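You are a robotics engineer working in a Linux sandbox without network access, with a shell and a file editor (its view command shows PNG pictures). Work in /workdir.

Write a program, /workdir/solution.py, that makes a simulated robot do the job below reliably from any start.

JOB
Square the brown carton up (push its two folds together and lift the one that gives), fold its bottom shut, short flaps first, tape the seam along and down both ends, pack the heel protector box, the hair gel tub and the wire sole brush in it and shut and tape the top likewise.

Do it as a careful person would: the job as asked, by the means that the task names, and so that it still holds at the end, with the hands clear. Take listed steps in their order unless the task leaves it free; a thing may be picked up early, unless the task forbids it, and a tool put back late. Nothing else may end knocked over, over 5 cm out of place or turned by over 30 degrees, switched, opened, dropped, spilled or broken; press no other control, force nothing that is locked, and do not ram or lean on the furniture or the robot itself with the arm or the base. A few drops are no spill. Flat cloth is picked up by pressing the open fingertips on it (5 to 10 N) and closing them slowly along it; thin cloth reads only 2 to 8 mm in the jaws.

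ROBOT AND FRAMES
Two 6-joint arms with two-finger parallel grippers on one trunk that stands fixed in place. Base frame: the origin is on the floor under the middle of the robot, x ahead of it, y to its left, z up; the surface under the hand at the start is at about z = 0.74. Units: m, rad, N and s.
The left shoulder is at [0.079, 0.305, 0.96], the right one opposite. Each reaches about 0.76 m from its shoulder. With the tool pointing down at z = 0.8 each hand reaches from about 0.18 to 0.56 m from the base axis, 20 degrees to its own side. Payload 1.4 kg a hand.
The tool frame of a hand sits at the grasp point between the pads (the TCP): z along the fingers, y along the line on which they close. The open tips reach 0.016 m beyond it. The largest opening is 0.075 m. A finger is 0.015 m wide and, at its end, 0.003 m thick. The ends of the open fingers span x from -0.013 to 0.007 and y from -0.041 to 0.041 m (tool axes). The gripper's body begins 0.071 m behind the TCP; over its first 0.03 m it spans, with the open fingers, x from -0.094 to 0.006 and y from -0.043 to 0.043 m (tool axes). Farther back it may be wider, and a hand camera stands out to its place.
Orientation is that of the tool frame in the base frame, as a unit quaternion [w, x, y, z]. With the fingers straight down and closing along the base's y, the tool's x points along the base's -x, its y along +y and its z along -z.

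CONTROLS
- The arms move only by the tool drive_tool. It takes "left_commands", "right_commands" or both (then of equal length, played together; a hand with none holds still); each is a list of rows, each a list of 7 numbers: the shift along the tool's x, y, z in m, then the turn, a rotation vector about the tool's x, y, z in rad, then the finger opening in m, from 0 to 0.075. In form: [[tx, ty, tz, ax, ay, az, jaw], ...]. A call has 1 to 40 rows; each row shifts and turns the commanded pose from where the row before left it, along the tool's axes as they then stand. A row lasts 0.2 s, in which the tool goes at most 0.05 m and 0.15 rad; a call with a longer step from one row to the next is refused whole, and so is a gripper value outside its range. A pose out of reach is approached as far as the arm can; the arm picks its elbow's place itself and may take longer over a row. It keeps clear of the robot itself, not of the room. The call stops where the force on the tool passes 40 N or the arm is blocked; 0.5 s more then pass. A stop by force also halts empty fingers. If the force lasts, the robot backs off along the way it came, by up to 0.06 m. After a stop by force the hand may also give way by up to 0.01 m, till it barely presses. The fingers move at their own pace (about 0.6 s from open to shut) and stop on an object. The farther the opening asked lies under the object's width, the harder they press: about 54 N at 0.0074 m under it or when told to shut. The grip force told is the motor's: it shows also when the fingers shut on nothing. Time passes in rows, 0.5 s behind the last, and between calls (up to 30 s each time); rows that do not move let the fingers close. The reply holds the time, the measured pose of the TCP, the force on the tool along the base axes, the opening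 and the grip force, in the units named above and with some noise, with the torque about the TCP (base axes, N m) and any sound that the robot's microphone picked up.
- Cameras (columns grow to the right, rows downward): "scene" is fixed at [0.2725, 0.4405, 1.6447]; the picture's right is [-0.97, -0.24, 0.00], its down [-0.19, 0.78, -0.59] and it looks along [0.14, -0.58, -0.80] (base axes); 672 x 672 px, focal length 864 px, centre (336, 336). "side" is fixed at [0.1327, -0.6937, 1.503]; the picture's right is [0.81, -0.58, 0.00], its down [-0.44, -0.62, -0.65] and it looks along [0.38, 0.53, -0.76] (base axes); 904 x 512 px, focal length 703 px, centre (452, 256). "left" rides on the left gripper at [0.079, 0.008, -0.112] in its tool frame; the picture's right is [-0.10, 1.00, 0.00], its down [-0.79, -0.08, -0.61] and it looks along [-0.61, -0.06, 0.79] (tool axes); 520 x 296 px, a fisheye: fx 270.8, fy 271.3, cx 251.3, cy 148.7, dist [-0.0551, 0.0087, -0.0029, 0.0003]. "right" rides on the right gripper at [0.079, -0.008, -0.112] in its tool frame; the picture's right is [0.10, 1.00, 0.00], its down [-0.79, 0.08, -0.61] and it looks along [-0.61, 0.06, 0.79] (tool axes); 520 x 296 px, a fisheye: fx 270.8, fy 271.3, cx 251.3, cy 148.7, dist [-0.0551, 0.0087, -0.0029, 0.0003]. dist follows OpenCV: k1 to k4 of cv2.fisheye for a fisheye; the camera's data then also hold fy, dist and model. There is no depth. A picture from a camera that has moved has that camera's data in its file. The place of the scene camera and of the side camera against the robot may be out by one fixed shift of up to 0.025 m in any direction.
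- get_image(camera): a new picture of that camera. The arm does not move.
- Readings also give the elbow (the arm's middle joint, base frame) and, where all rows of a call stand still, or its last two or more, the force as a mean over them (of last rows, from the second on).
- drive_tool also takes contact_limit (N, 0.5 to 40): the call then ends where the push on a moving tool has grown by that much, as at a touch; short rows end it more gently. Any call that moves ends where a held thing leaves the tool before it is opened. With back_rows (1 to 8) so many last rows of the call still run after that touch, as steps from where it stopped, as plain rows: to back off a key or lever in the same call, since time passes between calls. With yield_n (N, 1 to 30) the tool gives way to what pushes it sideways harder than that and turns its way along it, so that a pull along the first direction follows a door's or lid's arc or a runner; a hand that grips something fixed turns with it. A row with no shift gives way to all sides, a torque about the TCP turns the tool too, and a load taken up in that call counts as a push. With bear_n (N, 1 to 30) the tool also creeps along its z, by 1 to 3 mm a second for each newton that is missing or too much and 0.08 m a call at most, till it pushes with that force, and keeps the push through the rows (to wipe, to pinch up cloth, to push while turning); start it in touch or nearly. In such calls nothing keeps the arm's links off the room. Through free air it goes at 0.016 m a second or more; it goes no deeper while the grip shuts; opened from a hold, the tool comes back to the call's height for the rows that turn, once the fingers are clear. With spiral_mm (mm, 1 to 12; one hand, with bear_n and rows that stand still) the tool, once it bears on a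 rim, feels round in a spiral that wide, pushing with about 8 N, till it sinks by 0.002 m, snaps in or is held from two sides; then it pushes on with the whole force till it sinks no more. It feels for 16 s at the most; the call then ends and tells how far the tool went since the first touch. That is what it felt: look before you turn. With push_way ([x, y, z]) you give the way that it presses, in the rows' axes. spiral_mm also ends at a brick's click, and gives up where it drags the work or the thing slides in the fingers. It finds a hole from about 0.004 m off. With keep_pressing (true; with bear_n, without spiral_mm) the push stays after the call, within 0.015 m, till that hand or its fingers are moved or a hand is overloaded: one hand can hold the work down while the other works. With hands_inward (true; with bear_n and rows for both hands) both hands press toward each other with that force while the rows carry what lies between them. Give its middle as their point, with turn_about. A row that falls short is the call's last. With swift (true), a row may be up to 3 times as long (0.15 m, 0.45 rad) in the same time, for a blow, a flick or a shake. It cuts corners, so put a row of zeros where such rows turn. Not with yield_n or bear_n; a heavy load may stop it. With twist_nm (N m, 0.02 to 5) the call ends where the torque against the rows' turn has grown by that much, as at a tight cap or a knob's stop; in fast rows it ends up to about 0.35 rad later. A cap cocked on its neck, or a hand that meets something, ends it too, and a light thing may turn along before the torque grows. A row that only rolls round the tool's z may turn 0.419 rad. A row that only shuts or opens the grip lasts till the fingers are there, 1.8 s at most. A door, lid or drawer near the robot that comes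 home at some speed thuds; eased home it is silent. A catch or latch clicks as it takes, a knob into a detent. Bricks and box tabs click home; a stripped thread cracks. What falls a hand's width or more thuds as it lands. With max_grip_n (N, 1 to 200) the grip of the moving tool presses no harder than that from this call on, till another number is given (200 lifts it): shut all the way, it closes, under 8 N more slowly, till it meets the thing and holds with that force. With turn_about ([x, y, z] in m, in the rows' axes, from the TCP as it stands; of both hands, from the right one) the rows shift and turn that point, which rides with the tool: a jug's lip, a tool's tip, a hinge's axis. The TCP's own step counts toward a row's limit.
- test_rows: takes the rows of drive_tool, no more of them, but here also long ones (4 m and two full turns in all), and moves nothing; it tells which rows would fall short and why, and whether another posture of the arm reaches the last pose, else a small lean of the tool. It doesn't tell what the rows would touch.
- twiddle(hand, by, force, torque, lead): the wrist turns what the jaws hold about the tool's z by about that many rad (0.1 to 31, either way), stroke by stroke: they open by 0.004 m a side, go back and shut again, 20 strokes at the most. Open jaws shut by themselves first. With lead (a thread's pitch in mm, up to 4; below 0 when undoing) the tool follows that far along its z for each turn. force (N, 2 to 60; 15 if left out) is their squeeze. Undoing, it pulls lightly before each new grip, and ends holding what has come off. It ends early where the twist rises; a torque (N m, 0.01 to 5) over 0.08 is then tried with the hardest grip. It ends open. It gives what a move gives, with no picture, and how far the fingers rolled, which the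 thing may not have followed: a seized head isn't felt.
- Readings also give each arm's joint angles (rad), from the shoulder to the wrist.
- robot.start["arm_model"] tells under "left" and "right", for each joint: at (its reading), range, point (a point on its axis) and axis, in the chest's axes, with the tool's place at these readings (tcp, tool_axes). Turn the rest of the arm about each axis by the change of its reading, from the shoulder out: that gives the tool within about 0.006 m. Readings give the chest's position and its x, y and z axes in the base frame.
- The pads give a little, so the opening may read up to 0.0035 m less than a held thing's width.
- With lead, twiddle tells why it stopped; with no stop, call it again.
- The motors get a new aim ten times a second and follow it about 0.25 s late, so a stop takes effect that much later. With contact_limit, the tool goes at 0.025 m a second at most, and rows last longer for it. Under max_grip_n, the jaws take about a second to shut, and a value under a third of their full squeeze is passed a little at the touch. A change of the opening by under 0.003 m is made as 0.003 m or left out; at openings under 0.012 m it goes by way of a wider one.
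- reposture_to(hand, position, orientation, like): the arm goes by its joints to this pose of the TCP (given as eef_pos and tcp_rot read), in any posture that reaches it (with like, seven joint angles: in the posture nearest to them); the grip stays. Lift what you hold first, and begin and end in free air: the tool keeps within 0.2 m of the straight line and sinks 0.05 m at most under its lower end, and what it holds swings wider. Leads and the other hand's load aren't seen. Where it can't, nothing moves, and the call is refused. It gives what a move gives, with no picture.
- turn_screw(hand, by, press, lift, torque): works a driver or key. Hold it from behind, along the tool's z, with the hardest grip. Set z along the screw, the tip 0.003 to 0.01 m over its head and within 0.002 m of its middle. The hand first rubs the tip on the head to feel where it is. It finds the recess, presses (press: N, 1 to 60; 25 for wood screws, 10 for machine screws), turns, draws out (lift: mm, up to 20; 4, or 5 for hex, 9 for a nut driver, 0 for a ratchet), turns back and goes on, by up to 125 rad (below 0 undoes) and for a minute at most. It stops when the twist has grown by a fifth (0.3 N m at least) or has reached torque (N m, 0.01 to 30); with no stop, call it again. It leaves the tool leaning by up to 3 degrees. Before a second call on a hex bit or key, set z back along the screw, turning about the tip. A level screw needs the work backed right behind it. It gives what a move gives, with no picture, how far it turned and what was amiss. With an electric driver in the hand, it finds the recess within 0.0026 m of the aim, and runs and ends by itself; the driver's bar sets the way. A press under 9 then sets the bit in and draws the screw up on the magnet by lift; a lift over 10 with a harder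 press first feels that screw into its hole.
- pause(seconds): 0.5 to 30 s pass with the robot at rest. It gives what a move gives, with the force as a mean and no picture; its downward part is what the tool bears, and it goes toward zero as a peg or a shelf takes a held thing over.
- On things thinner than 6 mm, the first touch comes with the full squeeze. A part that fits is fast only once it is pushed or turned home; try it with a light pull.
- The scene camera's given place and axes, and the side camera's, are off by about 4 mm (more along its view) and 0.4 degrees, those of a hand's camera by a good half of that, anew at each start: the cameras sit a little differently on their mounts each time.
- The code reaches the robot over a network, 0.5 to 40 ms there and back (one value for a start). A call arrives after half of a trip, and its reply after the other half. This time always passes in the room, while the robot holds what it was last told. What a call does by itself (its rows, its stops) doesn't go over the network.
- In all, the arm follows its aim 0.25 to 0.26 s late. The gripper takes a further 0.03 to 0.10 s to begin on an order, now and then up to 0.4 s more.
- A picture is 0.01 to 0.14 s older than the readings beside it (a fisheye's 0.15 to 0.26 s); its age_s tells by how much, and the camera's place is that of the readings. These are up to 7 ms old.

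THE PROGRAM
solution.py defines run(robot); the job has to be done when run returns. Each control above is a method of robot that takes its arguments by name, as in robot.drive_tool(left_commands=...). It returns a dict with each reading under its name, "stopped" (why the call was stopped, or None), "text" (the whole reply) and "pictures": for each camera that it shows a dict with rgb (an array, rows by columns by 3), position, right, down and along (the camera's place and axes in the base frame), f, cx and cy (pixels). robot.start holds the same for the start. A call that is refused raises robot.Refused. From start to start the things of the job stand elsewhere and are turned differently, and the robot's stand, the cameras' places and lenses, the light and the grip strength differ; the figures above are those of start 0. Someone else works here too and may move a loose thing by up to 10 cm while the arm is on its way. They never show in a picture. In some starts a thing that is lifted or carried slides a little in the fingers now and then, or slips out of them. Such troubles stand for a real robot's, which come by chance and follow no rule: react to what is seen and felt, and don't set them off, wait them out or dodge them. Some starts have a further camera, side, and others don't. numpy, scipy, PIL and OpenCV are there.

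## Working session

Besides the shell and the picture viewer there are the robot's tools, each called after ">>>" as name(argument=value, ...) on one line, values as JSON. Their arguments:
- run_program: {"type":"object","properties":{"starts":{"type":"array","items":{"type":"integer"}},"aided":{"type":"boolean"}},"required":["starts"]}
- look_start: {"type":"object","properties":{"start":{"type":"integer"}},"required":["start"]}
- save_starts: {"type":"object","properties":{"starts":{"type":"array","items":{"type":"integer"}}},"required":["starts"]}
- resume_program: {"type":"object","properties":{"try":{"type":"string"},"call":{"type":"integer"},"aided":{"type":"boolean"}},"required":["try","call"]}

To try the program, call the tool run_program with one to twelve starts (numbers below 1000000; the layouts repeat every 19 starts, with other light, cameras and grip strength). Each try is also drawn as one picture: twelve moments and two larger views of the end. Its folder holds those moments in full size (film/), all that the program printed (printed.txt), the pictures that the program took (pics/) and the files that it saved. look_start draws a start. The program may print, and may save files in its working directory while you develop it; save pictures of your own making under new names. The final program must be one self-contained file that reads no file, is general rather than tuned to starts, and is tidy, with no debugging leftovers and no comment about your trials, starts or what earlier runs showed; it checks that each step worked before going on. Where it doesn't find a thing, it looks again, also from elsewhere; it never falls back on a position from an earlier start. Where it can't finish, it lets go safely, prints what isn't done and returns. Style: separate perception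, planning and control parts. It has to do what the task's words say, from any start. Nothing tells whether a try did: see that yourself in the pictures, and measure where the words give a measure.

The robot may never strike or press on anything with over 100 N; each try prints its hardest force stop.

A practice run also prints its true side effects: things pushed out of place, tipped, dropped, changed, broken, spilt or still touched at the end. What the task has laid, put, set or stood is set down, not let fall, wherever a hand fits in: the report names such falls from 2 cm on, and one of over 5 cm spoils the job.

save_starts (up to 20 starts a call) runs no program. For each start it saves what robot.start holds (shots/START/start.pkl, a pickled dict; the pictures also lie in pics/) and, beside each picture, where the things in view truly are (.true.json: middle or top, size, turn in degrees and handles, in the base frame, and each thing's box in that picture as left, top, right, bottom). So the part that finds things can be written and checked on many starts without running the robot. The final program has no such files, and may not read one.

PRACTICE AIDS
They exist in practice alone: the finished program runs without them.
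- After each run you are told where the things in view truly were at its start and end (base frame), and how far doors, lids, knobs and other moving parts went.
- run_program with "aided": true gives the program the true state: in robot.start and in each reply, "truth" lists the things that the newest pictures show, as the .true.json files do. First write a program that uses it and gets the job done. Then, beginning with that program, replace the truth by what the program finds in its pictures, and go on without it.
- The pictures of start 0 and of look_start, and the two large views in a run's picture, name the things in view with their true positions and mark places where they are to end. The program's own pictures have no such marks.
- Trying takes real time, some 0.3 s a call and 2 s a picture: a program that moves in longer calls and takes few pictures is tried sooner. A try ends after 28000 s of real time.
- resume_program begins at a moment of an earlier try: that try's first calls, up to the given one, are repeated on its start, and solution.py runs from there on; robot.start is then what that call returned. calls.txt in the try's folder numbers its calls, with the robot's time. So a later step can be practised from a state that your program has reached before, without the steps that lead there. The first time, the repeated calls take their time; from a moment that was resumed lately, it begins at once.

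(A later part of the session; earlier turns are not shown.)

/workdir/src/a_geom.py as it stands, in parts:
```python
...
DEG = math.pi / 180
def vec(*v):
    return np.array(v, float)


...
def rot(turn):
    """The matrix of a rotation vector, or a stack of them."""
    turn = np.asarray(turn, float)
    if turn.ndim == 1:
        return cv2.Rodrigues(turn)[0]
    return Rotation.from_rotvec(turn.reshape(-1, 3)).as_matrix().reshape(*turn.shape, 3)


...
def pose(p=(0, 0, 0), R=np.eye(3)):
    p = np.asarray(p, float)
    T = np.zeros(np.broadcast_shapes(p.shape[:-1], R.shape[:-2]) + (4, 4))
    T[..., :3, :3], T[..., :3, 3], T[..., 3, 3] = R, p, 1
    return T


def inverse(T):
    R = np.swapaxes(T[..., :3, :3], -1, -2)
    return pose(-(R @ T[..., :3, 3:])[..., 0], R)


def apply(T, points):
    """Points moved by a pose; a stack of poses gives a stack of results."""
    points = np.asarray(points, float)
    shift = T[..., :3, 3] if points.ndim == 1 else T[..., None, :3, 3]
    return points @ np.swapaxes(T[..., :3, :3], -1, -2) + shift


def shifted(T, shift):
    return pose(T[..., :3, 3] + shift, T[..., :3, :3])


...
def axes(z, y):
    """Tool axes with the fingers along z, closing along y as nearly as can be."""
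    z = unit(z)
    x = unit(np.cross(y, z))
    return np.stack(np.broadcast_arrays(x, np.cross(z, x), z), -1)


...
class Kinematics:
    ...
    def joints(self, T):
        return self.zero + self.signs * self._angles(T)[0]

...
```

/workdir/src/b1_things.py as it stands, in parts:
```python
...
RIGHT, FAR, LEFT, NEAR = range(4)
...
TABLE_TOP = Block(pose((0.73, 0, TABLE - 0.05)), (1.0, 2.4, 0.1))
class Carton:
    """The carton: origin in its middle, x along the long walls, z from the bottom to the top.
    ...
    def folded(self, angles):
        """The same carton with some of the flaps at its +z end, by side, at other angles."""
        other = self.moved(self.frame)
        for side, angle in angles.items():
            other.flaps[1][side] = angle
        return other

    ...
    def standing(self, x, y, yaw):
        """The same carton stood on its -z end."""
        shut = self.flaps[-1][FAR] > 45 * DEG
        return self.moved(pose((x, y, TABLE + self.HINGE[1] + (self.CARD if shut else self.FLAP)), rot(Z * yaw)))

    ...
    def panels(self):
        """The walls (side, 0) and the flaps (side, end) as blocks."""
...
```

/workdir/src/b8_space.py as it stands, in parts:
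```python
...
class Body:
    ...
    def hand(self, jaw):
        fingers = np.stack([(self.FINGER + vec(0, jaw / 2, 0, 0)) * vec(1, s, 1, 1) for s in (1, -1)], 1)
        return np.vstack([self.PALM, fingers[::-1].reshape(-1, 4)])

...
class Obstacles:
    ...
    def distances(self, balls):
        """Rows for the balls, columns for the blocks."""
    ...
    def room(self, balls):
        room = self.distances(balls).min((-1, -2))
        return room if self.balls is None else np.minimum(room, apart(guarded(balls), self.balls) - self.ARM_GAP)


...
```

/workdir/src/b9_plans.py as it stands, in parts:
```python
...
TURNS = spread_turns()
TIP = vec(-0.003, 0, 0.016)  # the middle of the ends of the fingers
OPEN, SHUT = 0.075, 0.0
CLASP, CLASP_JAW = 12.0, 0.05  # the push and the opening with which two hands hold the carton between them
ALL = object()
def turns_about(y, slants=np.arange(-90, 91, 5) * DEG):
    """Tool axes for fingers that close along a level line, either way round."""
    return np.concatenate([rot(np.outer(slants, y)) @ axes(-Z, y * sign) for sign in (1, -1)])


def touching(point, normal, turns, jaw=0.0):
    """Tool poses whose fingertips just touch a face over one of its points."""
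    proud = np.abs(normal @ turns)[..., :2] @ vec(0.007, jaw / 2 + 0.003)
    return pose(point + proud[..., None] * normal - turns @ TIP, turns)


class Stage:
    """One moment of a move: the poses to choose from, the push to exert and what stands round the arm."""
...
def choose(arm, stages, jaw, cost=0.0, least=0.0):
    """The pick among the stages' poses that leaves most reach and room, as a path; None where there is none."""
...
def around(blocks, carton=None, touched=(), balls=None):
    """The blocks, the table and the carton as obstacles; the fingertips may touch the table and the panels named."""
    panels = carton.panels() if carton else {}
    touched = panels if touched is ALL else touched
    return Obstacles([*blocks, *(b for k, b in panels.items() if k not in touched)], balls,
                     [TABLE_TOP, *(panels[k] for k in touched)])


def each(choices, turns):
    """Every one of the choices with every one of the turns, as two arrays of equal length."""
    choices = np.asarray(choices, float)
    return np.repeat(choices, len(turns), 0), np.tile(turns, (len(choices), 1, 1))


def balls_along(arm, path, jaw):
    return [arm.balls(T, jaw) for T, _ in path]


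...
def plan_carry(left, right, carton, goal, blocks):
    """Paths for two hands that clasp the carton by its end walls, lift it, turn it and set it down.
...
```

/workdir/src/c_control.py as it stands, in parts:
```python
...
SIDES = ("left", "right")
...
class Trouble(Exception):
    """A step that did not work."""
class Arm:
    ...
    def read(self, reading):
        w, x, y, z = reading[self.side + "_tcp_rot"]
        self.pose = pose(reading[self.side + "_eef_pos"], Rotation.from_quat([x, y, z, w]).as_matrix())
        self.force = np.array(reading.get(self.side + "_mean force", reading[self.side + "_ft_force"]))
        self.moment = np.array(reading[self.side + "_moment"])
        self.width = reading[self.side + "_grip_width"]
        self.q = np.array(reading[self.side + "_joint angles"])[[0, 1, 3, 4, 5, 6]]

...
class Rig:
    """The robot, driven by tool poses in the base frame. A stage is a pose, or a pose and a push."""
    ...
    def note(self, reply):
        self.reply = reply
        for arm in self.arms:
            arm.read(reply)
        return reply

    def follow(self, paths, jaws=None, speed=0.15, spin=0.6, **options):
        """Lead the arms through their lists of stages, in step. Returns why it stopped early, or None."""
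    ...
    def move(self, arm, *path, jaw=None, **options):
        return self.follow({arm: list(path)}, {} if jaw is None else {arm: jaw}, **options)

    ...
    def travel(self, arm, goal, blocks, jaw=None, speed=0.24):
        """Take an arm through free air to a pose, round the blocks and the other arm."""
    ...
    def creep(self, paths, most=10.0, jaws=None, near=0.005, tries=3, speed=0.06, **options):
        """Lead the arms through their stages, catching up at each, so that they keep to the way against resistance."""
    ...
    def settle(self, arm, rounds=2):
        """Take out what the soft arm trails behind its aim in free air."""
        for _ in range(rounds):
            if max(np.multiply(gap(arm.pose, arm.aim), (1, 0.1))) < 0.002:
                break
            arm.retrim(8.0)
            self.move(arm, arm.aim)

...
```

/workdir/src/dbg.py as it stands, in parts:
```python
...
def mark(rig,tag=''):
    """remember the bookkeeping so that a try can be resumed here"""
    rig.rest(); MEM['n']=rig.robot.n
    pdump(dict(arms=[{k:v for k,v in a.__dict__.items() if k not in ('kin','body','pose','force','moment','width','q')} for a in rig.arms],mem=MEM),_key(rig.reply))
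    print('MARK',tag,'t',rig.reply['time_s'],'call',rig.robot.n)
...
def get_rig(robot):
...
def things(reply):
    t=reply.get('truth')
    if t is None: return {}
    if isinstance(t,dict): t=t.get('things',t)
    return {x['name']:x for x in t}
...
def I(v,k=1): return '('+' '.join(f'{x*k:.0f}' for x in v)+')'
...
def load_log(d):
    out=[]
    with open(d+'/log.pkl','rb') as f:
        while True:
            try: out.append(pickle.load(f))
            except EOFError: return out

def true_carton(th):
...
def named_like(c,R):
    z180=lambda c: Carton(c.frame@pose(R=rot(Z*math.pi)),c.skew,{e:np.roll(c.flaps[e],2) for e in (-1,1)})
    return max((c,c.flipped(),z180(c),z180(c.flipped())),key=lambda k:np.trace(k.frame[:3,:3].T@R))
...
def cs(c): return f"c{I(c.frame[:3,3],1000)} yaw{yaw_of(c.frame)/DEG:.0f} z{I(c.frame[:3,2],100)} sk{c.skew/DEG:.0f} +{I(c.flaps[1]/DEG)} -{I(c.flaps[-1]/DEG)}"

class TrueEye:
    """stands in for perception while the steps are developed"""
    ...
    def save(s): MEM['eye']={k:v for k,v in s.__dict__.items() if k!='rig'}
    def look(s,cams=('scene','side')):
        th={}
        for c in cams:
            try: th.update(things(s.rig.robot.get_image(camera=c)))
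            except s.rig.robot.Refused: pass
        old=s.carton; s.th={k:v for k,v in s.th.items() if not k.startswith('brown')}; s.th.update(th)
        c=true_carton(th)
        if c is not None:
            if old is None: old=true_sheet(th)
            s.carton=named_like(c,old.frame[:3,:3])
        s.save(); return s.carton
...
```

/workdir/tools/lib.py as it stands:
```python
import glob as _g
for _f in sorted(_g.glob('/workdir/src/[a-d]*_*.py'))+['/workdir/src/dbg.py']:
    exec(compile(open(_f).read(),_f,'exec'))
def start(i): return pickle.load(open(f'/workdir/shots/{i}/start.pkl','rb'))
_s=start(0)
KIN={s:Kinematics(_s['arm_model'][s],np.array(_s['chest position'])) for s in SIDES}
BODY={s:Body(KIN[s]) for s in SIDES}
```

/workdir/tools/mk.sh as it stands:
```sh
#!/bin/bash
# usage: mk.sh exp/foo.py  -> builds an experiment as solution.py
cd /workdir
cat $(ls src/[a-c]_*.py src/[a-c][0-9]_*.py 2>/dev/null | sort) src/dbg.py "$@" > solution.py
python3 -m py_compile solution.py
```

```bash
cd /workdir; for r in 033 034 035; do echo "## $r"; awk '/^def run\(robot\)/{p=1} p' runs/${r}_start15/solution.py | cut -c1-300; done;  cat runs/033_start15/printed.txt | cut -c1-200
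```

```text
## 033
def run(robot):
    rig=get_rig(robot); L,R=rig.arms; p=MEM['p']
    th=see(rig); c=true_carton(th).upright(); B=true_blocks(th,False); A=lambda c: B+list(c.panels().values())
    rig.move(R,shifted(R.pose,c.frame[:3,1]*0.03+Z*0.05)); c=true_carton(see(rig)).upright()
    far=plan_roll(L,c.folded({NEAR:88*DEG}),B,FAR,np.array([c.flaps[1][FAR]/DEG,35,50,65,78])*DEG)
    pr=plan_press(R,c,B,NEAR,0.06,np.vstack([L.balls()]+balls_of(L,far))); print('press',R.note)
    rig.travel(R,pr[0][0],A(c),jaw=SHUT); rig.settle(R); rig.move(R,pr[1],speed=0.04); st(rig,'press',[R])
    rig.grip(L,0.014); L.point=FINGERTIP; rig.move(L,L.aim@pose(-Z*0.055),speed=0.06); st(rig,'out',[L])
    c=true_carton(see(rig)).upright()
    far=plan_roll(L,c,B,FAR,np.array([c.flaps[1][FAR]/DEG,35,50,65,78])*DEG)
    rig.travel(L,far[0][0],A(c),jaw=0.03); rig.settle(L); rig.move(L,far[1][0],speed=0.06); st(rig,'in',[L])
    rig.grip(L,SHUT); print(L.width); mark(rig)
    for s in far[2:6]:
        rig.move(L,(s[0],s[1]*0.3),speed=0.06,spin=0.4); st(rig,'roll',[L])
    rig.move(L,far[3][0],speed=0.06,spin=0.4); rig.grip(L,0.02); rig.move(L,L.aim@pose(-Z*0.055),speed=0.06)
    rig.move(R,shifted(R.aim,Z*0.07-c.frame[:3,1]*0.02),speed=0.06); rig.move(R,shifted(R.aim,vec(-0.03,-0.15,0.0)))
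    c=true_carton(see(rig)).upright(); st(rig,'letgo',[]); mark(rig)
    n=plan_clamp(L,c,B)
    rig.travel(L,n[0][0],A(c),jaw=0.07); rig.settle(L)
    for s,j in zip(n[1:],(0.06,0.048,0.038,0.034)):
        rig.move(L,s,jaw=j,speed=0.04); st(rig,'clamp',[L])
    mark(rig); snap(rig,'shut','scene','left')
## 034
def run(robot):
    rig=get_rig(robot); L,R=rig.arms; p=MEM['p']
    th=see(rig); c=true_carton(th).upright(); B=true_blocks(th,False); A=lambda c: B+list(c.panels().values())
    rig.move(R,shifted(R.pose,c.frame[:3,1]*0.03+Z*0.05)); c=true_carton(see(rig)).upright()
    far=plan_roll(L,c.folded({NEAR:88*DEG}),B,FAR,np.array([c.flaps[1][FAR]/DEG,35,50,65,78])*DEG)
    pr=plan_press(R,c,B,NEAR,0.06,np.vstack([L.balls()]+balls_of(L,far))); print('press',R.note)
    rig.travel(R,pr[0][0],A(c),jaw=SHUT); rig.settle(R); rig.move(R,pr[1],speed=0.04); st(rig,'press',[R])
    rig.grip(L,0.014); L.point=FINGERTIP; rig.move(L,L.aim@pose(-Z*0.055),speed=0.06); st(rig,'out',[L])
    c=true_carton(see(rig)).upright()
    far=plan_roll(L,c,B,FAR,np.array([c.flaps[1][FAR]/DEG,35,50,65,78])*DEG)
    rig.travel(L,far[0][0],A(c),jaw=0.03); rig.settle(L); rig.move(L,far[1][0],speed=0.06); st(rig,'in',[L])
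    rig.grip(L,SHUT); print(L.width); mark(rig)
    for s in far[2:6]:
        rig.move(L,(s[0],s[1]*0.3),speed=0.06,spin=0.4); st(rig,'roll',[L])
    rig.move(L,far[3][0],speed=0.06,spin=0.4); rig.grip(L,0.02); rig.move(L,L.aim@pose(-Z*0.055),speed=0.06)
    rig.move(R,shifted(R.aim,Z*0.07-c.frame[:3,1]*0.02),speed=0.06); rig.move(R,shifted(R.aim,vec(-0.03,-0.15,0.0)))
    c=true_carton(see(rig)).upright(); st(rig,'letgo',[]); mark(rig)
    n=plan_clamp(L,c,B)
    rig.travel(L,n[0][0],A(c),jaw=0.07); rig.settle(L)
    for s,j in zip(n[1:],(0.06,0.048,0.038,0.034)):
        rig.move(L,s,jaw=j,speed=0.04); st(rig,'clamp',[L])
    mark(rig); snap(rig,'shut','scene','left')
## 035
def run(robot):
    rig=get_rig(robot); L,R=rig.arms
    th=see(rig); c=true_carton(th).upright(); B=true_blocks(th,False); A=lambda c: B+list(c.panels().values())
    P=plan_both(L,R,c,B)
    for a in (L,R): rig.travel(a,P[a][0],A(c),jaw=SHUT); rig.settle(a)
    for k in range(1,7):
        rig.creep({a:[P[a][k]] for a in P},most=14); st(rig,f'b{k}')
    mark(rig)
    rig.rest(30); rig.rest(30); st(rig,'held')
    for a in P: a.trim*=0
    rig.follow({a:P[a][5:1:-1]+[shifted(P[a][2],Z*0.05)] for a in P},speed=0.05)
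    rig.move(R,shifted(R.aim,vec(-0.05,-0.2,0.02))); rig.rest(3)
    c=true_carton(see(rig)).upright(); st(rig,'letgo',[]); mark(rig)
    n=plan_clamp(L,c,B)
    rig.travel(L,n[0][0],A(c),jaw=OPEN); rig.settle(L)
    for h,j in ((0.03,0.075),(0.02,0.07),(0.012,0.055),(0.006,0.04),(0,0.03),(-0.003,0.03)):
        rig.creep({L:[shifted(n[-1][0],Z*h)]},most=22,jaws={L:[j]},near=0.004); st(rig,'clamp',[L])
    mark(rig); snap(rig,'shut','scene','left')
resume at [199.8      0.3673  -0.0505   0.9071   0.4635  -0.0989   0.9405] nearest 0.0001999999999999849
roll 1 (0.58, -0.0099, -0.0075) press (0.57, 0.0199, 0.0235)
[press] R(409 -188 923) lag(-12 -4 -3) F(4 0 11) box(428 -116 854) yaw-66 up(0 0 -100)|W 90 90|b 89 89 80 20|t -0 0 1 3  
[out] L(368 1 918) lag(1 -2 0) F(1 -1 -1) box(429 -115 854) yaw-66 up(-0 -0 -100)|W 90 90|b 89 89 79 20|t -0 0 -0 4  
roll 1 (0.38, -0.0121, -0.0108)  z (79 -60 -10) x (58 80 -18) rooms (58 39 29 12 -4 -11 12) ball,block 31 14 (-11)
Traceback (most recent call last):
  File "solution.py", line 906, in run
    rig.travel(L,far[0][0],A(c),jaw=0.03); rig.settle(L); rig.move(L,far[1][0],speed=0.06); st(rig,'in',[L])
                 ~~~^^^
TypeError: 'NoneType' object is not subscriptable
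```

```bash
cd /workdir; cat >> src/b9_plans.py <<'E'


# =============================================================================
# Planning: shutting the flaps
# =============================================================================

SHORTS_IN = {LEFT: 90 * DEG, RIGHT: 90 * DEG}
TRAPPING = 42 * DEG  # from this angle on a long flap holds the short ones down


def fold_stages(states, side, spot, turns, blocks, others):
    """Stages for a fingertip on a spot of a flap (its x counts along the carton), through the carton's states."""
    stages = []
    for i, (carton, balls) in enumerate(zip([states[0], *states], [others[0], *others])):
        flap = carton.flap(side, 1)
        along = np.sign(flap[:3, 0] @ carton.frame[:3, 1 - side % 2])
        point = apply(flap, vec(spot[0] * along, Carton.CARD + 0.02 * (i == 0), spot[1]))
        touched = [(side, 0)] + [(k, 1) for k in range(4) if k == side or carton.flaps[1][k] > 70 * DEG]
        stages.append(Stage(touching(point, flap[:3, 1], turns), around(blocks, carton, touched, balls)))
    return stages


def glancing(states, side, turns):
    """A cost for fingers that would meet a flap with their sides rather than with their tips."""
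    into = np.array([-turns[:, :, 2] @ carton.flap(side, 1)[:3, 1] for carton in states])
    return np.where(into.min(0) < -0.3, np.inf, 2 * np.maximum(0, 0.25 - into).mean(0))


def plan_short_flaps(left, right, carton, blocks):
    """Paths that fold both short flaps in, after which the open right hand holds both of them down.

    That hand leans: its lower finger folds the right flap and its upper one lands on the left flap.
    """
    u, f = carton.frame[:3, 0], carton.frame[:3, 1]
    states = [carton.folded({LEFT: max(a, carton.flaps[1][LEFT]), RIGHT: max(a, carton.flaps[1][RIGHT])})
              for a in np.array([0, 25, 50, 75, 97]) * DEG]
    turns = np.array([rot(Z * yaw) @ rot(u * pitch) @ rot(f * lean) @ axes(-Z, u * sign) for sign in (1, -1)
                      for yaw in np.array([-12, 0, 12]) * DEG for pitch in np.arange(-40, 41, 5) * DEG
                      for lean in np.array([20, 25, 30]) * DEG])
    aside, turns = each([-0.01, 0, 0.01, 0.02], turns)
    lower = turns[:, :, 1] * np.sign(turns[:, :, 1] @ u)[:, None] * (OPEN / 2 + 0.002)

    def hand_at(point):
        return pose(point + np.outer(aside, f) - turns @ TIP, turns)

    stages = [Stage(hand_at(apply(state.flap(RIGHT, 1), (0, Carton.CARD + off, 0.047)) - lower),
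                    around(blocks, state, [(RIGHT, 1)])) for state, off in zip([states[0], *states], [0.02] + [0.002] * 5)]
    holding = hand_at(apply(carton.frame, (-0.047, 0, Carton.HINGE[0])) + lower)
    held = carton.folded({LEFT: 95 * DEG, RIGHT: 125 * DEG})
    for state, back in ((held, 0), (held.folded({NEAR: TRAPPING}), 0), (held.folded({NEAR: TRAPPING}), 0.075)):
        stages.append(Stage(holding @ pose(-Z * back), around(blocks, state, [(LEFT, 1), (RIGHT, 1)])))
    paths = {right: choose(right, stages, OPEN, 10 * np.abs(aside), -0.004)}
    if paths[right] is None:
        return None
    others = balls_along(right, paths[right], OPEN)[1:7]
    states.append(states[-1])
    stages = fold_stages(states, LEFT, (-0.005, 0.034), TURNS, blocks, others)
    stages.append(Stage(shifted(stages[-1].poses, Z * 0.04 - u * 0.04), around(blocks, held, (), others[-1])))
    paths[left] = choose(left, stages, SHUT, glancing(states, LEFT, TURNS), -0.004)
    return None if paths[left] is None else paths


def plan_roll(arm, carton, blocks, balls):
    """A path for fingers that pinch the near flap at its left end and turn it in about its hinge."""
    along = np.sign(carton.flap(NEAR, 1)[:3, 0] @ carton.frame[:3, 0])
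    slants = np.arange(40, 131, 5) * DEG
    inward = np.outer(np.sin(slants), X * along) - np.outer(np.cos(slants), Z)
    pinch = pose((-along * 0.078, Carton.CARD / 2, 0.047), np.concatenate([axes(inward, Y), axes(inward, -Y)]))
    back = pinch @ pose(-Z * 0.055)
    first = carton.flaps[1][NEAR]
    moments = [(first, back, 0), (first, pinch, 0), *((a, pinch, 5) for a in np.linspace(first, max(first, TRAPPING), 4)[1:])]
    moments += [(a * DEG, pinch, 5) for a in (56, 70, 82)] + [(66 * DEG, pinch, 2), (50 * DEG, pinch, 0), (50 * DEG, back, 0)]
    stages = []
    for i, (angle, grip, push) in enumerate(moments):
        state = carton.folded({NEAR: angle, LEFT: (90 + 25 * (angle > 60 * DEG)) * DEG, RIGHT: 90 * DEG})
        space = around(blocks, state, [(NEAR, 1), (LEFT, 1), (LEFT, 0)], balls if i < 5 else None)
        space.halves[3 * space.count + 3:3 * space.count + 6] = 0
        stages.append(Stage(state.flap(NEAR, 1) @ grip, around(blocks + [p for k, p in state.panels().items() if k != (NEAR, 1)],
                                                             balls=balls if i < 5 else None), -Z * push))
    return choose(arm, stages, 0.01, 0.3 * np.tile(np.abs(slants - 75 * DEG), 2), -0.016)


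def plan_far_flap(arm, carton, blocks, balls):
    """A path for a fingertip that folds the far flap in and lets it come up again."""
    first = carton.flaps[1][FAR]
    states = [carton.folded({**SHORTS_IN, FAR: a}) for a in np.linspace(first, 90 * DEG, 8)]
    stages = fold_stages(states, FAR, (0.02, 0.05), TURNS, blocks, [balls] * len(states))
    stages += [stages[-3], stages[-4], Stage(shifted(stages[-4].poses, Z * 0.04), stages[-4].space)]
    return choose(arm, stages, SHUT, glancing(states, FAR, TURNS))


CLAMPING = [(0.055, OPEN), (0.03, OPEN), (0.02, 0.07), (0.012, 0.055), (0.006, 0.04), (0, 0.03), (-0.003, 0.03)]


def plan_clamp(arm, carton, blocks):
    """A path for open fingers that come down on both long flaps and draw together as these shut."""
    u, f = carton.frame[:3, 0], carton.frame[:3, 1]
    turns = turns_about(f)
    shut = around(blocks, carton.folded(dict.fromkeys(range(4), 90 * DEG)), ALL)
    seam = apply(carton.frame, (-0.05, 0, Carton.HINGE[1] + Carton.CARD))
    stages = [Stage(touching(seam + Z * height, Z, turns), shut) for height, _ in CLAMPING]
    stages.append(Stage(stages[-1].poses, shut, -Z * 14))
    path = choose(arm, stages, 0.06, 2 * np.abs(turns[:, :, 2] @ u - 0.65))
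    return path and path[:-1]
E
python3 - <<'E'
s=open('/workdir/src/b9_plans.py').read()
s=s.replace('''        space = around(blocks, state, [(NEAR, 1), (LEFT, 1), (LEFT, 0)], balls if i < 5 else None)
        space.halves[3 * space.count + 3:3 * space.count + 6] = 0
        stages.append(Stage(state.flap(NEAR, 1) @ grip, around(blocks + [p for k, p in state.panels().items() if k != (NEAR, 1)],
                                                             balls=balls if i < 5 else None), -Z * push))
    return choose(arm, stages, 0.01, 0.3 * np.tile(np.abs(slants - 75 * DEG), 2), -0.016)''','''        solid = [panel for key, panel in state.panels().items() if key not in ((NEAR, 1), (LEFT, 1))]
        stages.append(Stage(state.flap(NEAR, 1) @ grip, around(blocks + solid, balls=balls if i < 5 else None), -Z * push))
    return choose(arm, stages, 0.01, 0.3 * np.tile(np.abs(slants - 75 * DEG), 2), -0.016)''')
s=s.replace("state = carton.folded({NEAR: angle, LEFT: (90 + 25 * (angle > 60 * DEG)) * DEG, RIGHT: 90 * DEG})","state = carton.folded({**SHORTS_IN, NEAR: angle})")
open('/workdir/src/b9_plans.py','w').write(s)
E
cat > tmp/t.py <<'E'
exec(open('/workdir/tools/lib.py').read())
import time
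class Rb: start=start(15)
rig=Rig(Rb); L,R=rig.arms
t=time.time()
for shut in (0,90):
 for yaw in (-45,-52,-62,-75):
  for x,y in ((0.40,-0.22),(0.40,-0.17)):
    c=Carton(np.eye(4),3*DEG,{1:[0]*4,-1:[shut*DEG]*4}).standing(x,y,yaw*DEG); s=f'{shut} {yaw} {y} '
    n=lambda a: f'{a.note[0]:.2f} {a.note[1]*1000:3.0f}|'
    p=plan_short_flaps(L,R,c,[]); s+='R '+n(R)+'L '+n(L)
    if p:
        T=p[R][6][0]; s+=I(c.frame[:3,:3].T@T[:3,2],100)+I(c.frame[:3,:3].T@T[:3,0],100)
        q=plan_roll(L,c,[],R.balls(T,OPEN)); s+=' roll '+n(L)
        if q:
            s+=I(c.frame[:3,:3].T@q[1][0][:3,2],100)
            plan_far_flap(R,c.folded({NEAR:82*DEG}),[],L.balls(q[7][0],0)); s+=' far '+n(R)
    plan_clamp(L,c,[]); s+=' clamp '+n(L)
    print(s)
print(time.time()-t)
E
python3 tmp/t.py
```

```text
0 -45 -0.22 R 0.14  -3|L 0.69  17|(-34 47 -81)(-0 -87 -50) roll 0.29  -6|(91 -0 -42) far 0.49  25| clamp 0.69  45|
0 -45 -0.17 R 0.25  -3|L 0.69  17|(-34 47 -81)(-0 -87 -50) roll 0.19  -6|(91 -0 -42) far 0.31  22| clamp 0.90  45|
0 -52 -0.22 R 0.26  -3|L 0.90  17|(-34 47 -81)(0 -87 -50) roll 0.27  -4|(94 0 -34) far 0.33  25| clamp 0.72  45|
0 -52 -0.17 R 0.27  -2|L 0.48  13|(-34 40 -85)(0 -91 -42) roll 0.30  -8|(87 0 -50) far 0.30  27| clamp 0.92  45|
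0 -62 -0.22 R 0.32  -2|L 0.54  13|(-34 40 -85)(0 -91 -42) roll 0.29  -3|(97 -0 -26) far 0.32  28| clamp 0.72  45|
0 -62 -0.17 R 0.41  -2|L 0.47  13|(-34 40 -85)(0 -91 -42) roll 0.33  -6|(91 -0 -42) far 0.31  22| clamp 0.91  45|
0 -75 -0.22 R 0.28   0|L 0.96  10|(-34 24 -91)(0 -97 -26) roll 0.34  -2|(98 0 -17) far 0.30  24| clamp 0.62  45|
0 -75 -0.17 R 0.35   0|L 0.82  10|(-34 24 -91)(0 -97 -26) roll 0.33  -3|(97 -0 -26) far 0.34  27| clamp 0.82  45|
90 -45 -0.22 R 0.30  -2|L 0.78  12|(-34 40 -85)(0 -91 -42) roll 0.12  -6|(91 -0 -42) far 0.34  23| clamp 0.93  45|
90 -45 -0.17 R 0.31  -1|L 0.62  19|(-28 31 -91)(-20 -94 -26) roll 0.37 -14|(64 0 -77) far 0.35  33| clamp 1.14  45|
90 -52 -0.22 R 0.23  -0|L 0.79  10|(-34 24 -91)(-0 -97 -26) roll 0.23  -8|(87 0 -50) far 0.32  25| clamp 0.96  45|
90 -52 -0.17 R 0.30  -0|L 0.61  10|(-34 24 -91)(-0 -97 -26) roll 0.12  -8|(87 0 -50) far 0.33  31| clamp 1.15  45|
90 -62 -0.22 R 0.36  -0|L 0.77  10|(-34 24 -91)(-0 -97 -26) roll 0.26  -6|(91 -0 -42) far 0.31  30| clamp 0.96  45|
90 -62 -0.17 R 0.43  -0|L 0.61  10|(-34 24 -91)(-0 -97 -26) roll 0.25  -8|(87 0 -50) far 0.34  24| clamp 1.14  45|
90 -75 -0.22 R 0.51   0|L 0.87  10|(-34 24 -91)(0 -97 -26) roll 0.27  -3|(97 -0 -26) far 0.34  28| clamp 0.88  45|
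90 -75 -0.17 R 0.59   0|L 0.72  10|(-34 24 -91)(0 -97 -26) roll 0.27  -4|(94 0 -34) far 0.31  21| clamp 1.06  45|
9.504923105239868
```

```bash
cd /workdir; cat > tmp/t.py <<'E'
exec(open('/workdir/tools/lib.py').read())
class Rb: start=start(15)
rig=Rig(Rb); L,R=rig.arms
_ch=choose
def choose(arm,stages,jaw,*a):
    p=_ch(arm,stages,jaw,*a)
    if p:
        out=[]
        for s,(T,_) in zip(stages,p):
            b=arm.body.balls(arm.kin.joints(T),arm.held(jaw)); d=s.space.distances(b); w=np.unravel_index(d.argmin(),d.shape)
            out.append(f'{s.space.room(b)*1000:.0f}({d.min()*1000:.0f} b{w[0]} k{w[1]})')
        print(arm.side,' '.join(out))
    return p
for shut in (0,90):
    c=Carton(np.eye(4),3*DEG,{1:[0]*4,-1:[shut*DEG]*4}).standing(0.4,-0.2,-56*DEG)
    p=plan_short_flaps(L,R,c,[]); T=p[R][6][0]; print(I(apply(inverse(c.frame),apply(T,TIP)),1000))
    q=plan_roll(L,c,[],R.balls(T,OPEN))
print(list(c.panels()))
E
python3 tmp/t.py
```

```text
right 43(43 b31 k12) 30(30 b31 k12) 37(37 b31 k12) 44(44 b31 k4) 28(28 b38 k7) 17(17 b25 k4) 1(1 b25 k4) -2(-2 b21 k9) 0(0 b37 k9)
left 62(62 b37 k9) 43(43 b31 k12) 45(45 b33 k9) 38(38 b33 k9) 26(26 b30 k12) 14(14 b30 k10) 13(14 b30 k10) 36(36 b38 k8)
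(-10 16 32)
left 66(66 b39 k8) 40(40 b39 k8) 35(40 b38 k8) 27(40 b38 k8) 23(26 b17 k5) 5(5 b24 k5) 0(0 b24 k5) -6(-6 b32 k6) 0(0 b24 k5) 13(13 b24 k5) 42(42 b38 k6)
right 42(42 b31 k12) 29(29 b31 k12) 36(36 b31 k12) 38(38 b25 k4) 23(23 b25 k4) 9(9 b25 k4) -0(-0 b25 k4) -0(-0 b25 k4) 1(1 b37 k9)
left 48(48 b31 k12) 29(29 b31 k12) 40(40 b31 k12) 38(38 b33 k9) 31(31 b21 k8) 26(26 b21 k8) 10(26 b21 k8) 41(41 b38 k8)
(-10 3 31)
left 68(68 b39 k8) 39(39 b39 k8) 33(39 b38 k8) 27(39 b38 k8) 22(22 b17 k5) -1(-1 b24 k5) -8(-8 b24 k5) -8(-8 b25 k5) -8(-8 b24 k5) 8(8 b17 k5) 43(43 b38 k6)
[(0, 0), (0, -1), (0, 1), (1, 0), (1, -1), (1, 1), (2, 0), (2, -1), (2, 1), (3, 0), (3, -1), (3, 1)]
```

```bash
cd /workdir; cat > src/d_steps.py <<'E'


# =============================================================================
# The job, step by step
# =============================================================================

PARKS = {"left": pose((0.26, 0.44, 1.0), hand(0.5)), "right": pose((0.24, -0.55, 1.0), hand(-0.9))}
SQUARING_YAW, TIPPING_YAW, TAPING_YAW = np.array([-100, -108, -56]) * DEG


def part(paths, first, last=None):
    return {arm: path[first:last] for arm, path in paths.items()}


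class Job:
    def __init__(self, rig, eye):
        self.rig, self.eye = rig, eye
        self.left, self.right = rig.arms

    @property
    def carton(self):
        return self.eye.carton

    def solids(self):
        return [TABLE_TOP, *self.eye.blocks(), *self.carton.panels().values()]

    def park(self, *arms):
        for arm in arms or self.rig.arms:
            self.rig.travel(arm, PARKS[arm.side], self.solids())

    def approach(self, paths, *jaws):
        """Bring the hands to the first stages of their paths."""
        for (arm, path), jaw in zip(paths.items(), jaws):
            self.rig.travel(arm, path[0][0], self.solids(), jaw)
        for arm in paths:
            self.rig.settle(arm)

    # ----- the carton as a whole

    def carry(self, goals):
        """Take the carton to the first of these places that the hands can reach."""
        for goal in goals:
            paths = plan_carry(self.left, self.right, self.carton, goal.frame, self.eye.blocks())
            if paths:
                break
        else:
            raise Trouble("the hands cannot carry the carton on")
        DBG('carry', cs(goal), self.left.note, self.right.note)
        self.approach(paths, CLASP_JAW, CLASP_JAW)
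        self.rig.follow(part(paths, 1, 3), speed=0.05)
        SHOW('clasp')
        self.rig.follow(part(paths, 3, 4), speed=0.08)
        SHOW('lift')
        self.rig.follow(part(paths, 4, -3), speed=0.08, spin=0.4)
        SHOW('turned')
        self.rig.follow(part(paths, -3, -2), speed=0.05)
        SHOW('down')
        self.rig.follow(part(paths, -2), speed=0.05)
        self.eye.look(goal)
        SHOW('free')

    # ----- the flaps

    def fold_flaps(self):
        left, right, rig, blocks = self.left, self.right, self.rig, self.eye.blocks()
        paths = plan_short_flaps(left, right, self.carton, blocks)
        self.approach(paths, OPEN, SHUT)
        for i in range(1, 7):
            rig.follow(part(paths, i, i + 1), speed=0.06)
            SHOW('short')
        rig.move(left, paths[left][-1], speed=0.08)
        self.eye.look(self.carton.folded(SHORTS_IN))
        SHOW('hold'); MARK()
        roll = plan_roll(left, self.carton, blocks, right.balls())
        self.approach({left: roll}, 0.03)
        rig.move(left, roll[1], speed=0.06)
        rig.grip(left, SHUT)
        SHOW('pinch')
        rig.move(left, *roll[2:5], speed=0.06, spin=0.4)
        SHOW('roll')
        rig.move(right, paths[right][-1], speed=0.06)
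        SHOW('R off')
        rig.move(right, shifted(right.aim, Z * 0.04 + self.carton.frame[:3, 0] * 0.04))
        rig.move(left, *roll[5:8], speed=0.06, spin=0.4)
        self.eye.look(self.carton.folded({NEAR: 80 * DEG}))
        SHOW('rolled'); MARK()
        far = plan_far_flap(right, self.carton, blocks, left.balls())
        self.approach({right: far}, SHUT)
        for i in range(1, 9):
            rig.creep({right: far[i:i + 1]}, most=14)
            SHOW('far')
        right.trim = np.zeros(6)
        rig.move(right, *far[9:], speed=0.06)
        rig.move(left, *roll[8:10], speed=0.06, spin=0.4)
        rig.grip(left, 0.016)
        rig.move(left, roll[10], speed=0.06)
        self.eye.look(self.carton.folded({NEAR: 48 * DEG, FAR: 52 * DEG}))
        SHOW('let go'); MARK()

    def clamp(self):
        path = plan_clamp(self.left, self.carton, self.eye.blocks())
        self.approach({self.left: path}, OPEN)
        for stage, (_, jaw) in zip(path[1:], CLAMPING[1:]):
            self.rig.creep({self.left: [stage]}, most=22, jaws={self.left: [jaw]}, near=0.004)
            SHOW('clamp')
E
cat >> src/dbg.py <<'E'

CTX={}
def DBG(*a): print(*a)
def MARK(): mark(CTX['rig'])
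def SHOW(tag,cams=('scene',)):
    rig=CTX['rig']; th={}
    for c in cams: th.update(things(rig.robot.get_image(camera=c)))
    c=true_carton(th); old=CTX['eye'].carton
    if c is not None and old is not None: c=named_like(c,CTX.get('R',old.frame[:3,:3])); CTX['R']=c.frame[:3,:3]
    print(f'[{tag}]',cs(c) if c else '?',*[a.side[0].upper()+I(apply(a.pose,a.point)-apply(a.aim,a.point),1000)+I(a.force) for a in rig.arms])
def get_job(robot):
    rig=get_rig(robot); eye=TrueEye(rig); CTX.update(rig=rig,eye=eye); return Job(rig,eye)
E
python3 - <<'E'
s=open('/workdir/src/dbg.py').read()
s=s.replace("def look(s,cams=('scene','side')):","def look(s,expected=None,cams=('scene','side')):").replace("old=s.carton; s.th","old=expected or s.carton; CTX.pop('R',None); s.th")
open('/workdir/src/dbg.py','w').write(s)
E
sed -i 's/\[a-c\]_/[a-d]_/; s/\[a-c\]\[0-9\]/[a-d][0-9]/' tools/mk.sh; cat tools/mk.sh
cat > exp/j1.py <<'E'
def run(robot):
    j=get_job(robot); c=j.eye.look()
    j.carry([c.standing(x,y,a*DEG) for a in (-108,-112,-104) for x,y in ((0.42,-0.22),(0.40,-0.2),(0.42,-0.18))]); MARK()
    c=j.carton; j.carry([c.standing(0.40,-0.22,a*DEG) for a in (-56,-60,-65)]); MARK()
    j.fold_flaps(); j.park(j.right); j.clamp(); MARK()
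E
tools/mk.sh exp/j1.py
```

```text
#!/bin/bash
# usage: mk.sh exp/foo.py  -> builds an experiment as solution.py
cd /workdir
cat $(ls src/[a-d]_*.py src/[a-d][0-9]_*.py 2>/dev/null | sort) src/dbg.py "$@" > solution.py
python3 -m py_compile solution.py
```

>>> resume_program(try="048_start0", call=75, aided=true)

```text
start 0: the program crashed; ended at 108 s after 37 calls; force stops 0; side effects: none; picture: runs/049_start0/film.png
truly, at the start (base frame, m): brown carton middle [0.43, -0.27, 0.742], turned -58.0 degrees; heel protector box middle [0.326, 0.103, 0.764], turned -165.0 degrees; brown carton inside top [0.394, -0.292, 0.808], turned -58.0 degrees; hair gel tub middle [0.406, 0.044, 0.766], turned -168.0 degrees; wire sole brush middle [0.383, -0.042, 0.761], turned -171.0 degrees; brown carton front bottom flap middle [0.361, -0.312, 0.742], turned to 0.0 degrees (shut 90.0, open 0.0); brown carton left bottom flap middle [0.346, -0.28, 0.748], turned to 0.0 degrees (shut 90.0, open 0.0); brown carton back bottom flap middle [0.429, -0.423, 0.75], turned to 0.0 degrees (shut 90.0, open 0.0); brown carton left wall middle [0.412, -0.24, 0.748], turned to 2.0 degrees (shut 90.0, open 0.0); brown carton back wall middle [0.498, -0.381, 0.75], turned to 178.0 degrees (shut 90.0, open 0.0); brown carton left top flap middle [0.478, -0.199, 0.748], turned to 0.0 degrees (shut 90.0, open 0.0); brown carton front top flap middle [0.499, -0.227, 0.742], turned to 0.0 degrees (shut 90.0, open 0.0); brown carton back top flap middle [0.567, -0.338, 0.75], turned to 0.0 degrees (shut 90.0, open 0.0); red tape gun middle [0.46, -0.673, 0.769], turned 5.0 degrees; goods board middle [0.366, 0.038, 0.744], turned -168.0 degrees; carton leaflet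 middle [0.785, -0.317, 0.873], turned -107.0 degrees
truly, at the end (base frame, m): brown carton middle [0.297, -0.305, 0.854], turned 9.0 degrees; heel protector box middle [0.326, 0.103, 0.764], turned -165.0 degrees; hair gel tub middle [0.406, 0.044, 0.766], turned -168.0 degrees; wire sole brush middle [0.379, -0.013, 0.761], turned -175.0 degrees; brown carton back wall middle [0.336, -0.177, 0.854], turned to 117.2 degrees (shut 90.0, open 0.0); brown carton back bottom flap middle [0.337, -0.177, 0.935], turned to 0.4 degrees (shut 90.0, open 0.0); brown carton back top flap middle [0.336, -0.177, 0.773], turned to 0.2 degrees (shut 90.0, open 0.0); brown carton right wall middle [0.417, -0.225, 0.854], turned to 62.8 degrees (shut 90.0, open 0.0); brown carton right bottom flap middle [0.417, -0.225, 0.931], turned to 1.3 degrees (shut 90.0, open 0.0); brown carton right top flap middle [0.417, -0.225, 0.777], turned to -0.0 degrees (shut 90.0, open 0.0); goods board middle [0.366, 0.038, 0.744], turned -168.0 degrees; brown carton front bottom flap middle [0.297, -0.304, 0.935], turned to 0.6 degrees (shut 90.0, open 0.0); brown carton left wall middle [0.216, -0.256, 0.854], turned to 62.8 degrees (shut 90.0, open 0.0); brown carton front top flap middle [0.297, -0.304, 0.773], turned to 1.3 degrees (shut 90.0, open 0.0); brown carton left bottom flap middle [0.216, -0.256, 0.931], turned to 0.0 degrees (shut 90.0, open 0.0); brown carton left top flap middle [0.216, -0.256, 0.777], turned to -1.1 degrees (shut 90.0, open 0.0)
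truly, parts that move: brown carton front bottom flap turns from 90 (shut) to 0 (open) degrees: 0 at the start, 0 to 0.6 on the way, 0.6 at the end; brown carton left bottom flap turns from 90 (shut) to 0 (open) degrees: 0 at the start, 0 to 0 on the way, 0 at the end; brown carton back bottom flap turns from 90 (shut) to 0 (open) degrees: 0 at the start, 0 to 0.6 on the way, 0.4 at the end; brown carton left wall turns from 90 (shut) to 0 (open) degrees: 2 at the start, 2 to 135 on the way, 62.8 at the end; brown carton back wall turns from 90 (shut) to 0 (open) degrees: 178 at the start, 45 to 178 on the way, 117.2 at the end; brown carton left top flap turns from 90 (shut) to 0 (open) degrees: 0 at the start, -2.5 to 4 on the way, -1.1 at the end; brown carton front top flap turns from 90 (shut) to 0 (open) degrees: 0 at the start, 0 to 1.4 on the way, 1.3 at the end; brown carton back top flap turns from 90 (shut) to 0 (open) degrees: 0 at the start, 0 to 0.4 on the way, 0.2 at the end
resume at [65.5     0.4507 -0.0244  0.8252  0.3944 -0.3487  0.9306] nearest 0.0004123105625617501
carry c(420 -220 854) yaw-104 z(0 0 100) sk5 +(-0 0 0 0) -(-0 0 1 0) (0.11, 0.0023, 0.0023) (0.12, 0.022, 0.022)
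[clasp] c(394 -238 863) yaw-97 z(-99 12 -0) sk46 +(-0 0 0 0) -(-0 0 1 0) L(-35 -22 1)(0 3 -0) R(-14 25 10)(-2 -3 1)
[lift] c(377 -235 922) yaw-122 z(-76 -8 -65) sk47 +(0 0 0 1) -(-0 0 1 0) L(-40 -25 -2)(2 -0 -1) R(-15 30 9)(1 -1 -2)
[turned] c(430 -233 916) yaw-59 z(-77 1 63) sk48 +(0 0 0 1) -(-0 0 1 0) L(-32 -29 12)(-1 0 -0) R(11 26 19)(-2 -0 -0)
[down] c(430 -241 895) yaw-63 z(-75 -9 66) sk51 +(2 0 0 1) -(-0 0 -2 0) L(-30 -30 27)(-8 4 4) R(14 24 23)(0 -2 2)
[free] c(517 -213 854) yaw-64 z(-0 -0 100) sk23 +(1 0 0 1) -(-0 0 -1 1) L(-2 -1 -1)(-8 1 0) R(2 1 1)(-1 1 0)
MARK  t 90.6 call 94
carry c(400 -220 854) yaw-56 z(0 0 100) sk23 +(1 0 0 1) -(-0 0 -1 1) (0.66, 0.0263, 0.0263) (0.42, 0.0164, 0.0177)
[clasp] c(456 -217 854) yaw12 z(1 -2 100) sk45 +(1 0 0 1) -(-0 0 -1 0) L(-17 -39 38)(-2 2 0) R(-16 55 12)(-6 1 0)
[lift] c(438 -236 857) yaw18 z(-3 1 100) sk36 +(1 0 0 1) -(-0 0 -1 1) L(-17 -37 34)(-0 -1 -2) R(-18 57 7)(-2 -0 -2)
[turned] c(321 -237 854) yaw9 z(-0 0 100) sk28 +(1 0 0 1) -(-0 0 -1 1) L(4 -34 54)(2 -2 0) R(-24 48 12)(2 -1 -1)
[down] c(317 -241 854) yaw10 z(-0 0 100) sk28 +(1 0 0 1) -(-0 0 -1 1) L(6 -38 67)(1 -0 2) R(-25 48 16)(-2 1 1)
[free] c(316 -241 854) yaw9 z(-0 0 100) sk27 +(1 0 0 1) -(-0 0 -1 1) L(0 -2 1)(4 -4 -4) R(-1 2 -1)(-4 2 -0)
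MARK  t 108.0 call 112
Traceback (most recent call last):
  File "solution.py", line 1225, in run
    j.fold_flaps(); j.park(j.right); j.clamp(); MARK()
    ~~~~~~~~~~~~^^
  File "solution.py", line 990, in fold_flaps
    self.approach(paths, OPEN, SHUT)
    ~~~~~~~~~~~~~^^^^^^^^^^^^^^^^^^^
  File "solution.py", line 956, in approach
    for (arm, path), jaw in zip(paths.items(), jaws):
                                ^^^^^^^^^^^
AttributeError: 'NoneType' object has no attribute 'items'
```

```bash
cd /workdir; ls runs/049_start0/pics | head -30; cat > tmp/t.py <<'E'
exec(open('/workdir/tools/lib.py').read())
lg=load_log('runs/049_start0')
u=rot(Z*-102*DEG)
for e in lg[:9]:
    s=f"{e['t']:5.1f} "
    for k in SIDES:
        a=e[k]; P=a['pose']; A=a['aim']
        s+=f"| tip{I(u.T@(apply(P,TIP)-vec(.416,-.231,.808)),1000)} z{I(u.T@P[:3,2],100)} y{I(u.T@P[:3,1],100)} aim z{I(u.T@A[:3,2],100)} y{I(u.T@A[:3,1],100)} w{a['w']}"
    print(s)
E
python3 tmp/t.py
```

```text
089_scene.json
089_scene.png
090_side.json
090_side.png
098_scene.json
098_scene.png
100_scene.json
100_scene.png
103_scene.json
103_scene.png
105_scene.json
105_scene.png
107_scene.json
107_scene.png
108_side.json
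108_side.png
109_scene.json
109_scene.png
118_scene.json
118_scene.png
120_scene.json
120_scene.png
122_scene.json
122_scene.png
124_scene.json
124_scene.png
126_scene.json
126_scene.png
127_side.json
127_side.png
 71.6 | tip(-130 2 -2) z(97 18 -18) y(7 49 87) aim z(97 18 -19) y(7 50 86) w0.0495| tip(113 7 108) z(-42 1 -91) y(-91 3 42) aim z(-43 1 -90) y(-90 2 43) w0.0059
 75.0 | tip(-130 2 -2) z(97 18 -18) y(7 49 87) aim z(97 18 -19) y(7 50 86) w0.0495| tip(134 -2 3) z(-68 70 -20) y(7 34 94) aim z(-69 70 -19) y(8 34 94) w0.0495
 75.7 | tip(-130 0 -5) z(97 18 -18) y(7 50 87) aim z(97 18 -19) y(7 50 86) w0.0495| tip(134 -2 3) z(-68 70 -20) y(7 34 94) aim z(-69 70 -19) y(8 34 94) w0.0495
 76.4 | tip(-130 0 -5) z(97 18 -18) y(7 50 87) aim z(97 18 -19) y(7 50 86) w0.0495| tip(134 -0 6) z(-68 71 -19) y(8 34 94) aim z(-69 70 -19) y(8 34 94) w0.0495
 78.8 | tip(-77 -30 -6) z(98 6 -17) y(12 49 86) aim z(97 18 -19) y(7 50 86) w0.0499| tip(87 -20 18) z(-77 62 -15) y(11 36 93) aim z(-69 70 -19) y(8 34 94) w0.0499
 80.5 | tip(-72 -34 77) z(99 4 -16) y(12 49 86) aim z(97 18 -19) y(7 50 86) w0.0495| tip(82 -22 102) z(-78 60 -14) y(11 36 93) aim z(-69 70 -19) y(8 34 94) w0.0495
 85.8 | tip(-82 -28 99) z(95 -30 -13) y(20 86 -47) aim z(96 -22 -18) y(10 86 -50) w0.0495| tip(69 10 105) z(-77 -15 -62) y(10 93 -35) aim z(-69 -17 -70) y(11 93 -34) w0.0495
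 87.4 | tip(-81 -25 69) z(95 -31 -11) y(23 86 -45) aim z(96 -22 -18) y(10 86 -50) w0.0495| tip(71 14 65) z(-77 -14 -62) y(10 94 -34) aim z(-69 -17 -70) y(11 93 -34) w0.0495
 89.5 | tip(-140 -1 46) z(96 -22 -18) y(10 86 -50) aim z(96 -22 -18) y(10 86 -50) w0.0495| tip(121 4 47) z(-69 -16 -70) y(13 93 -34) aim z(-69 -17 -70) y(11 93 -34) w0.0495
```

```bash
cd /workdir; cat tools/sheet.py | head -20; P=runs/049_start0/pics; python3 tools/sheet.py tmp/a.png 3 450 $P/089_scene.png $P/098_scene.png $P/100_scene.png $P/103_scene.png $P/109_scene.png $P/118_scene.png
```

```text
"""sheet.py out.png cols width files... [crop=x0,y0,x1,y1]"""
import sys, cv2, numpy as np, os
a=sys.argv[1:]; crop=None
if a[-1].startswith('crop='): crop=list(map(int,a.pop()[5:].split(',')))
out,cols,w=a[0],int(a[1]),int(a[2])
ims=[]
for f in a[3:]:
    im=cv2.imread(f)
    if crop: im=im[crop[1]:crop[3],crop[0]:crop[2]]
    im=cv2.resize(im,(w,int(im.shape[0]*w/im.shape[1])),interpolation=cv2.INTER_AREA if w<im.shape[1] else cv2.INTER_CUBIC)
    cv2.putText(im,os.path.basename(f)[:-4],(4,16),0,0.5,(0,255,255),1,cv2.LINE_AA)
    ims.append(im)
rows=[]
for k in range(0,len(ims),cols):
    r=ims[k:k+cols]; h=max(i.shape[0] for i in r)
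    r=[np.pad(i,((0,h-i.shape[0]),(0,0),(0,0))) for i in r]
    r=np.hstack(r); rows.append(np.pad(r,((0,0),(0,cols*w-r.shape[1]),(0,0))))
cv2.imwrite(out,np.vstack(rows))
```

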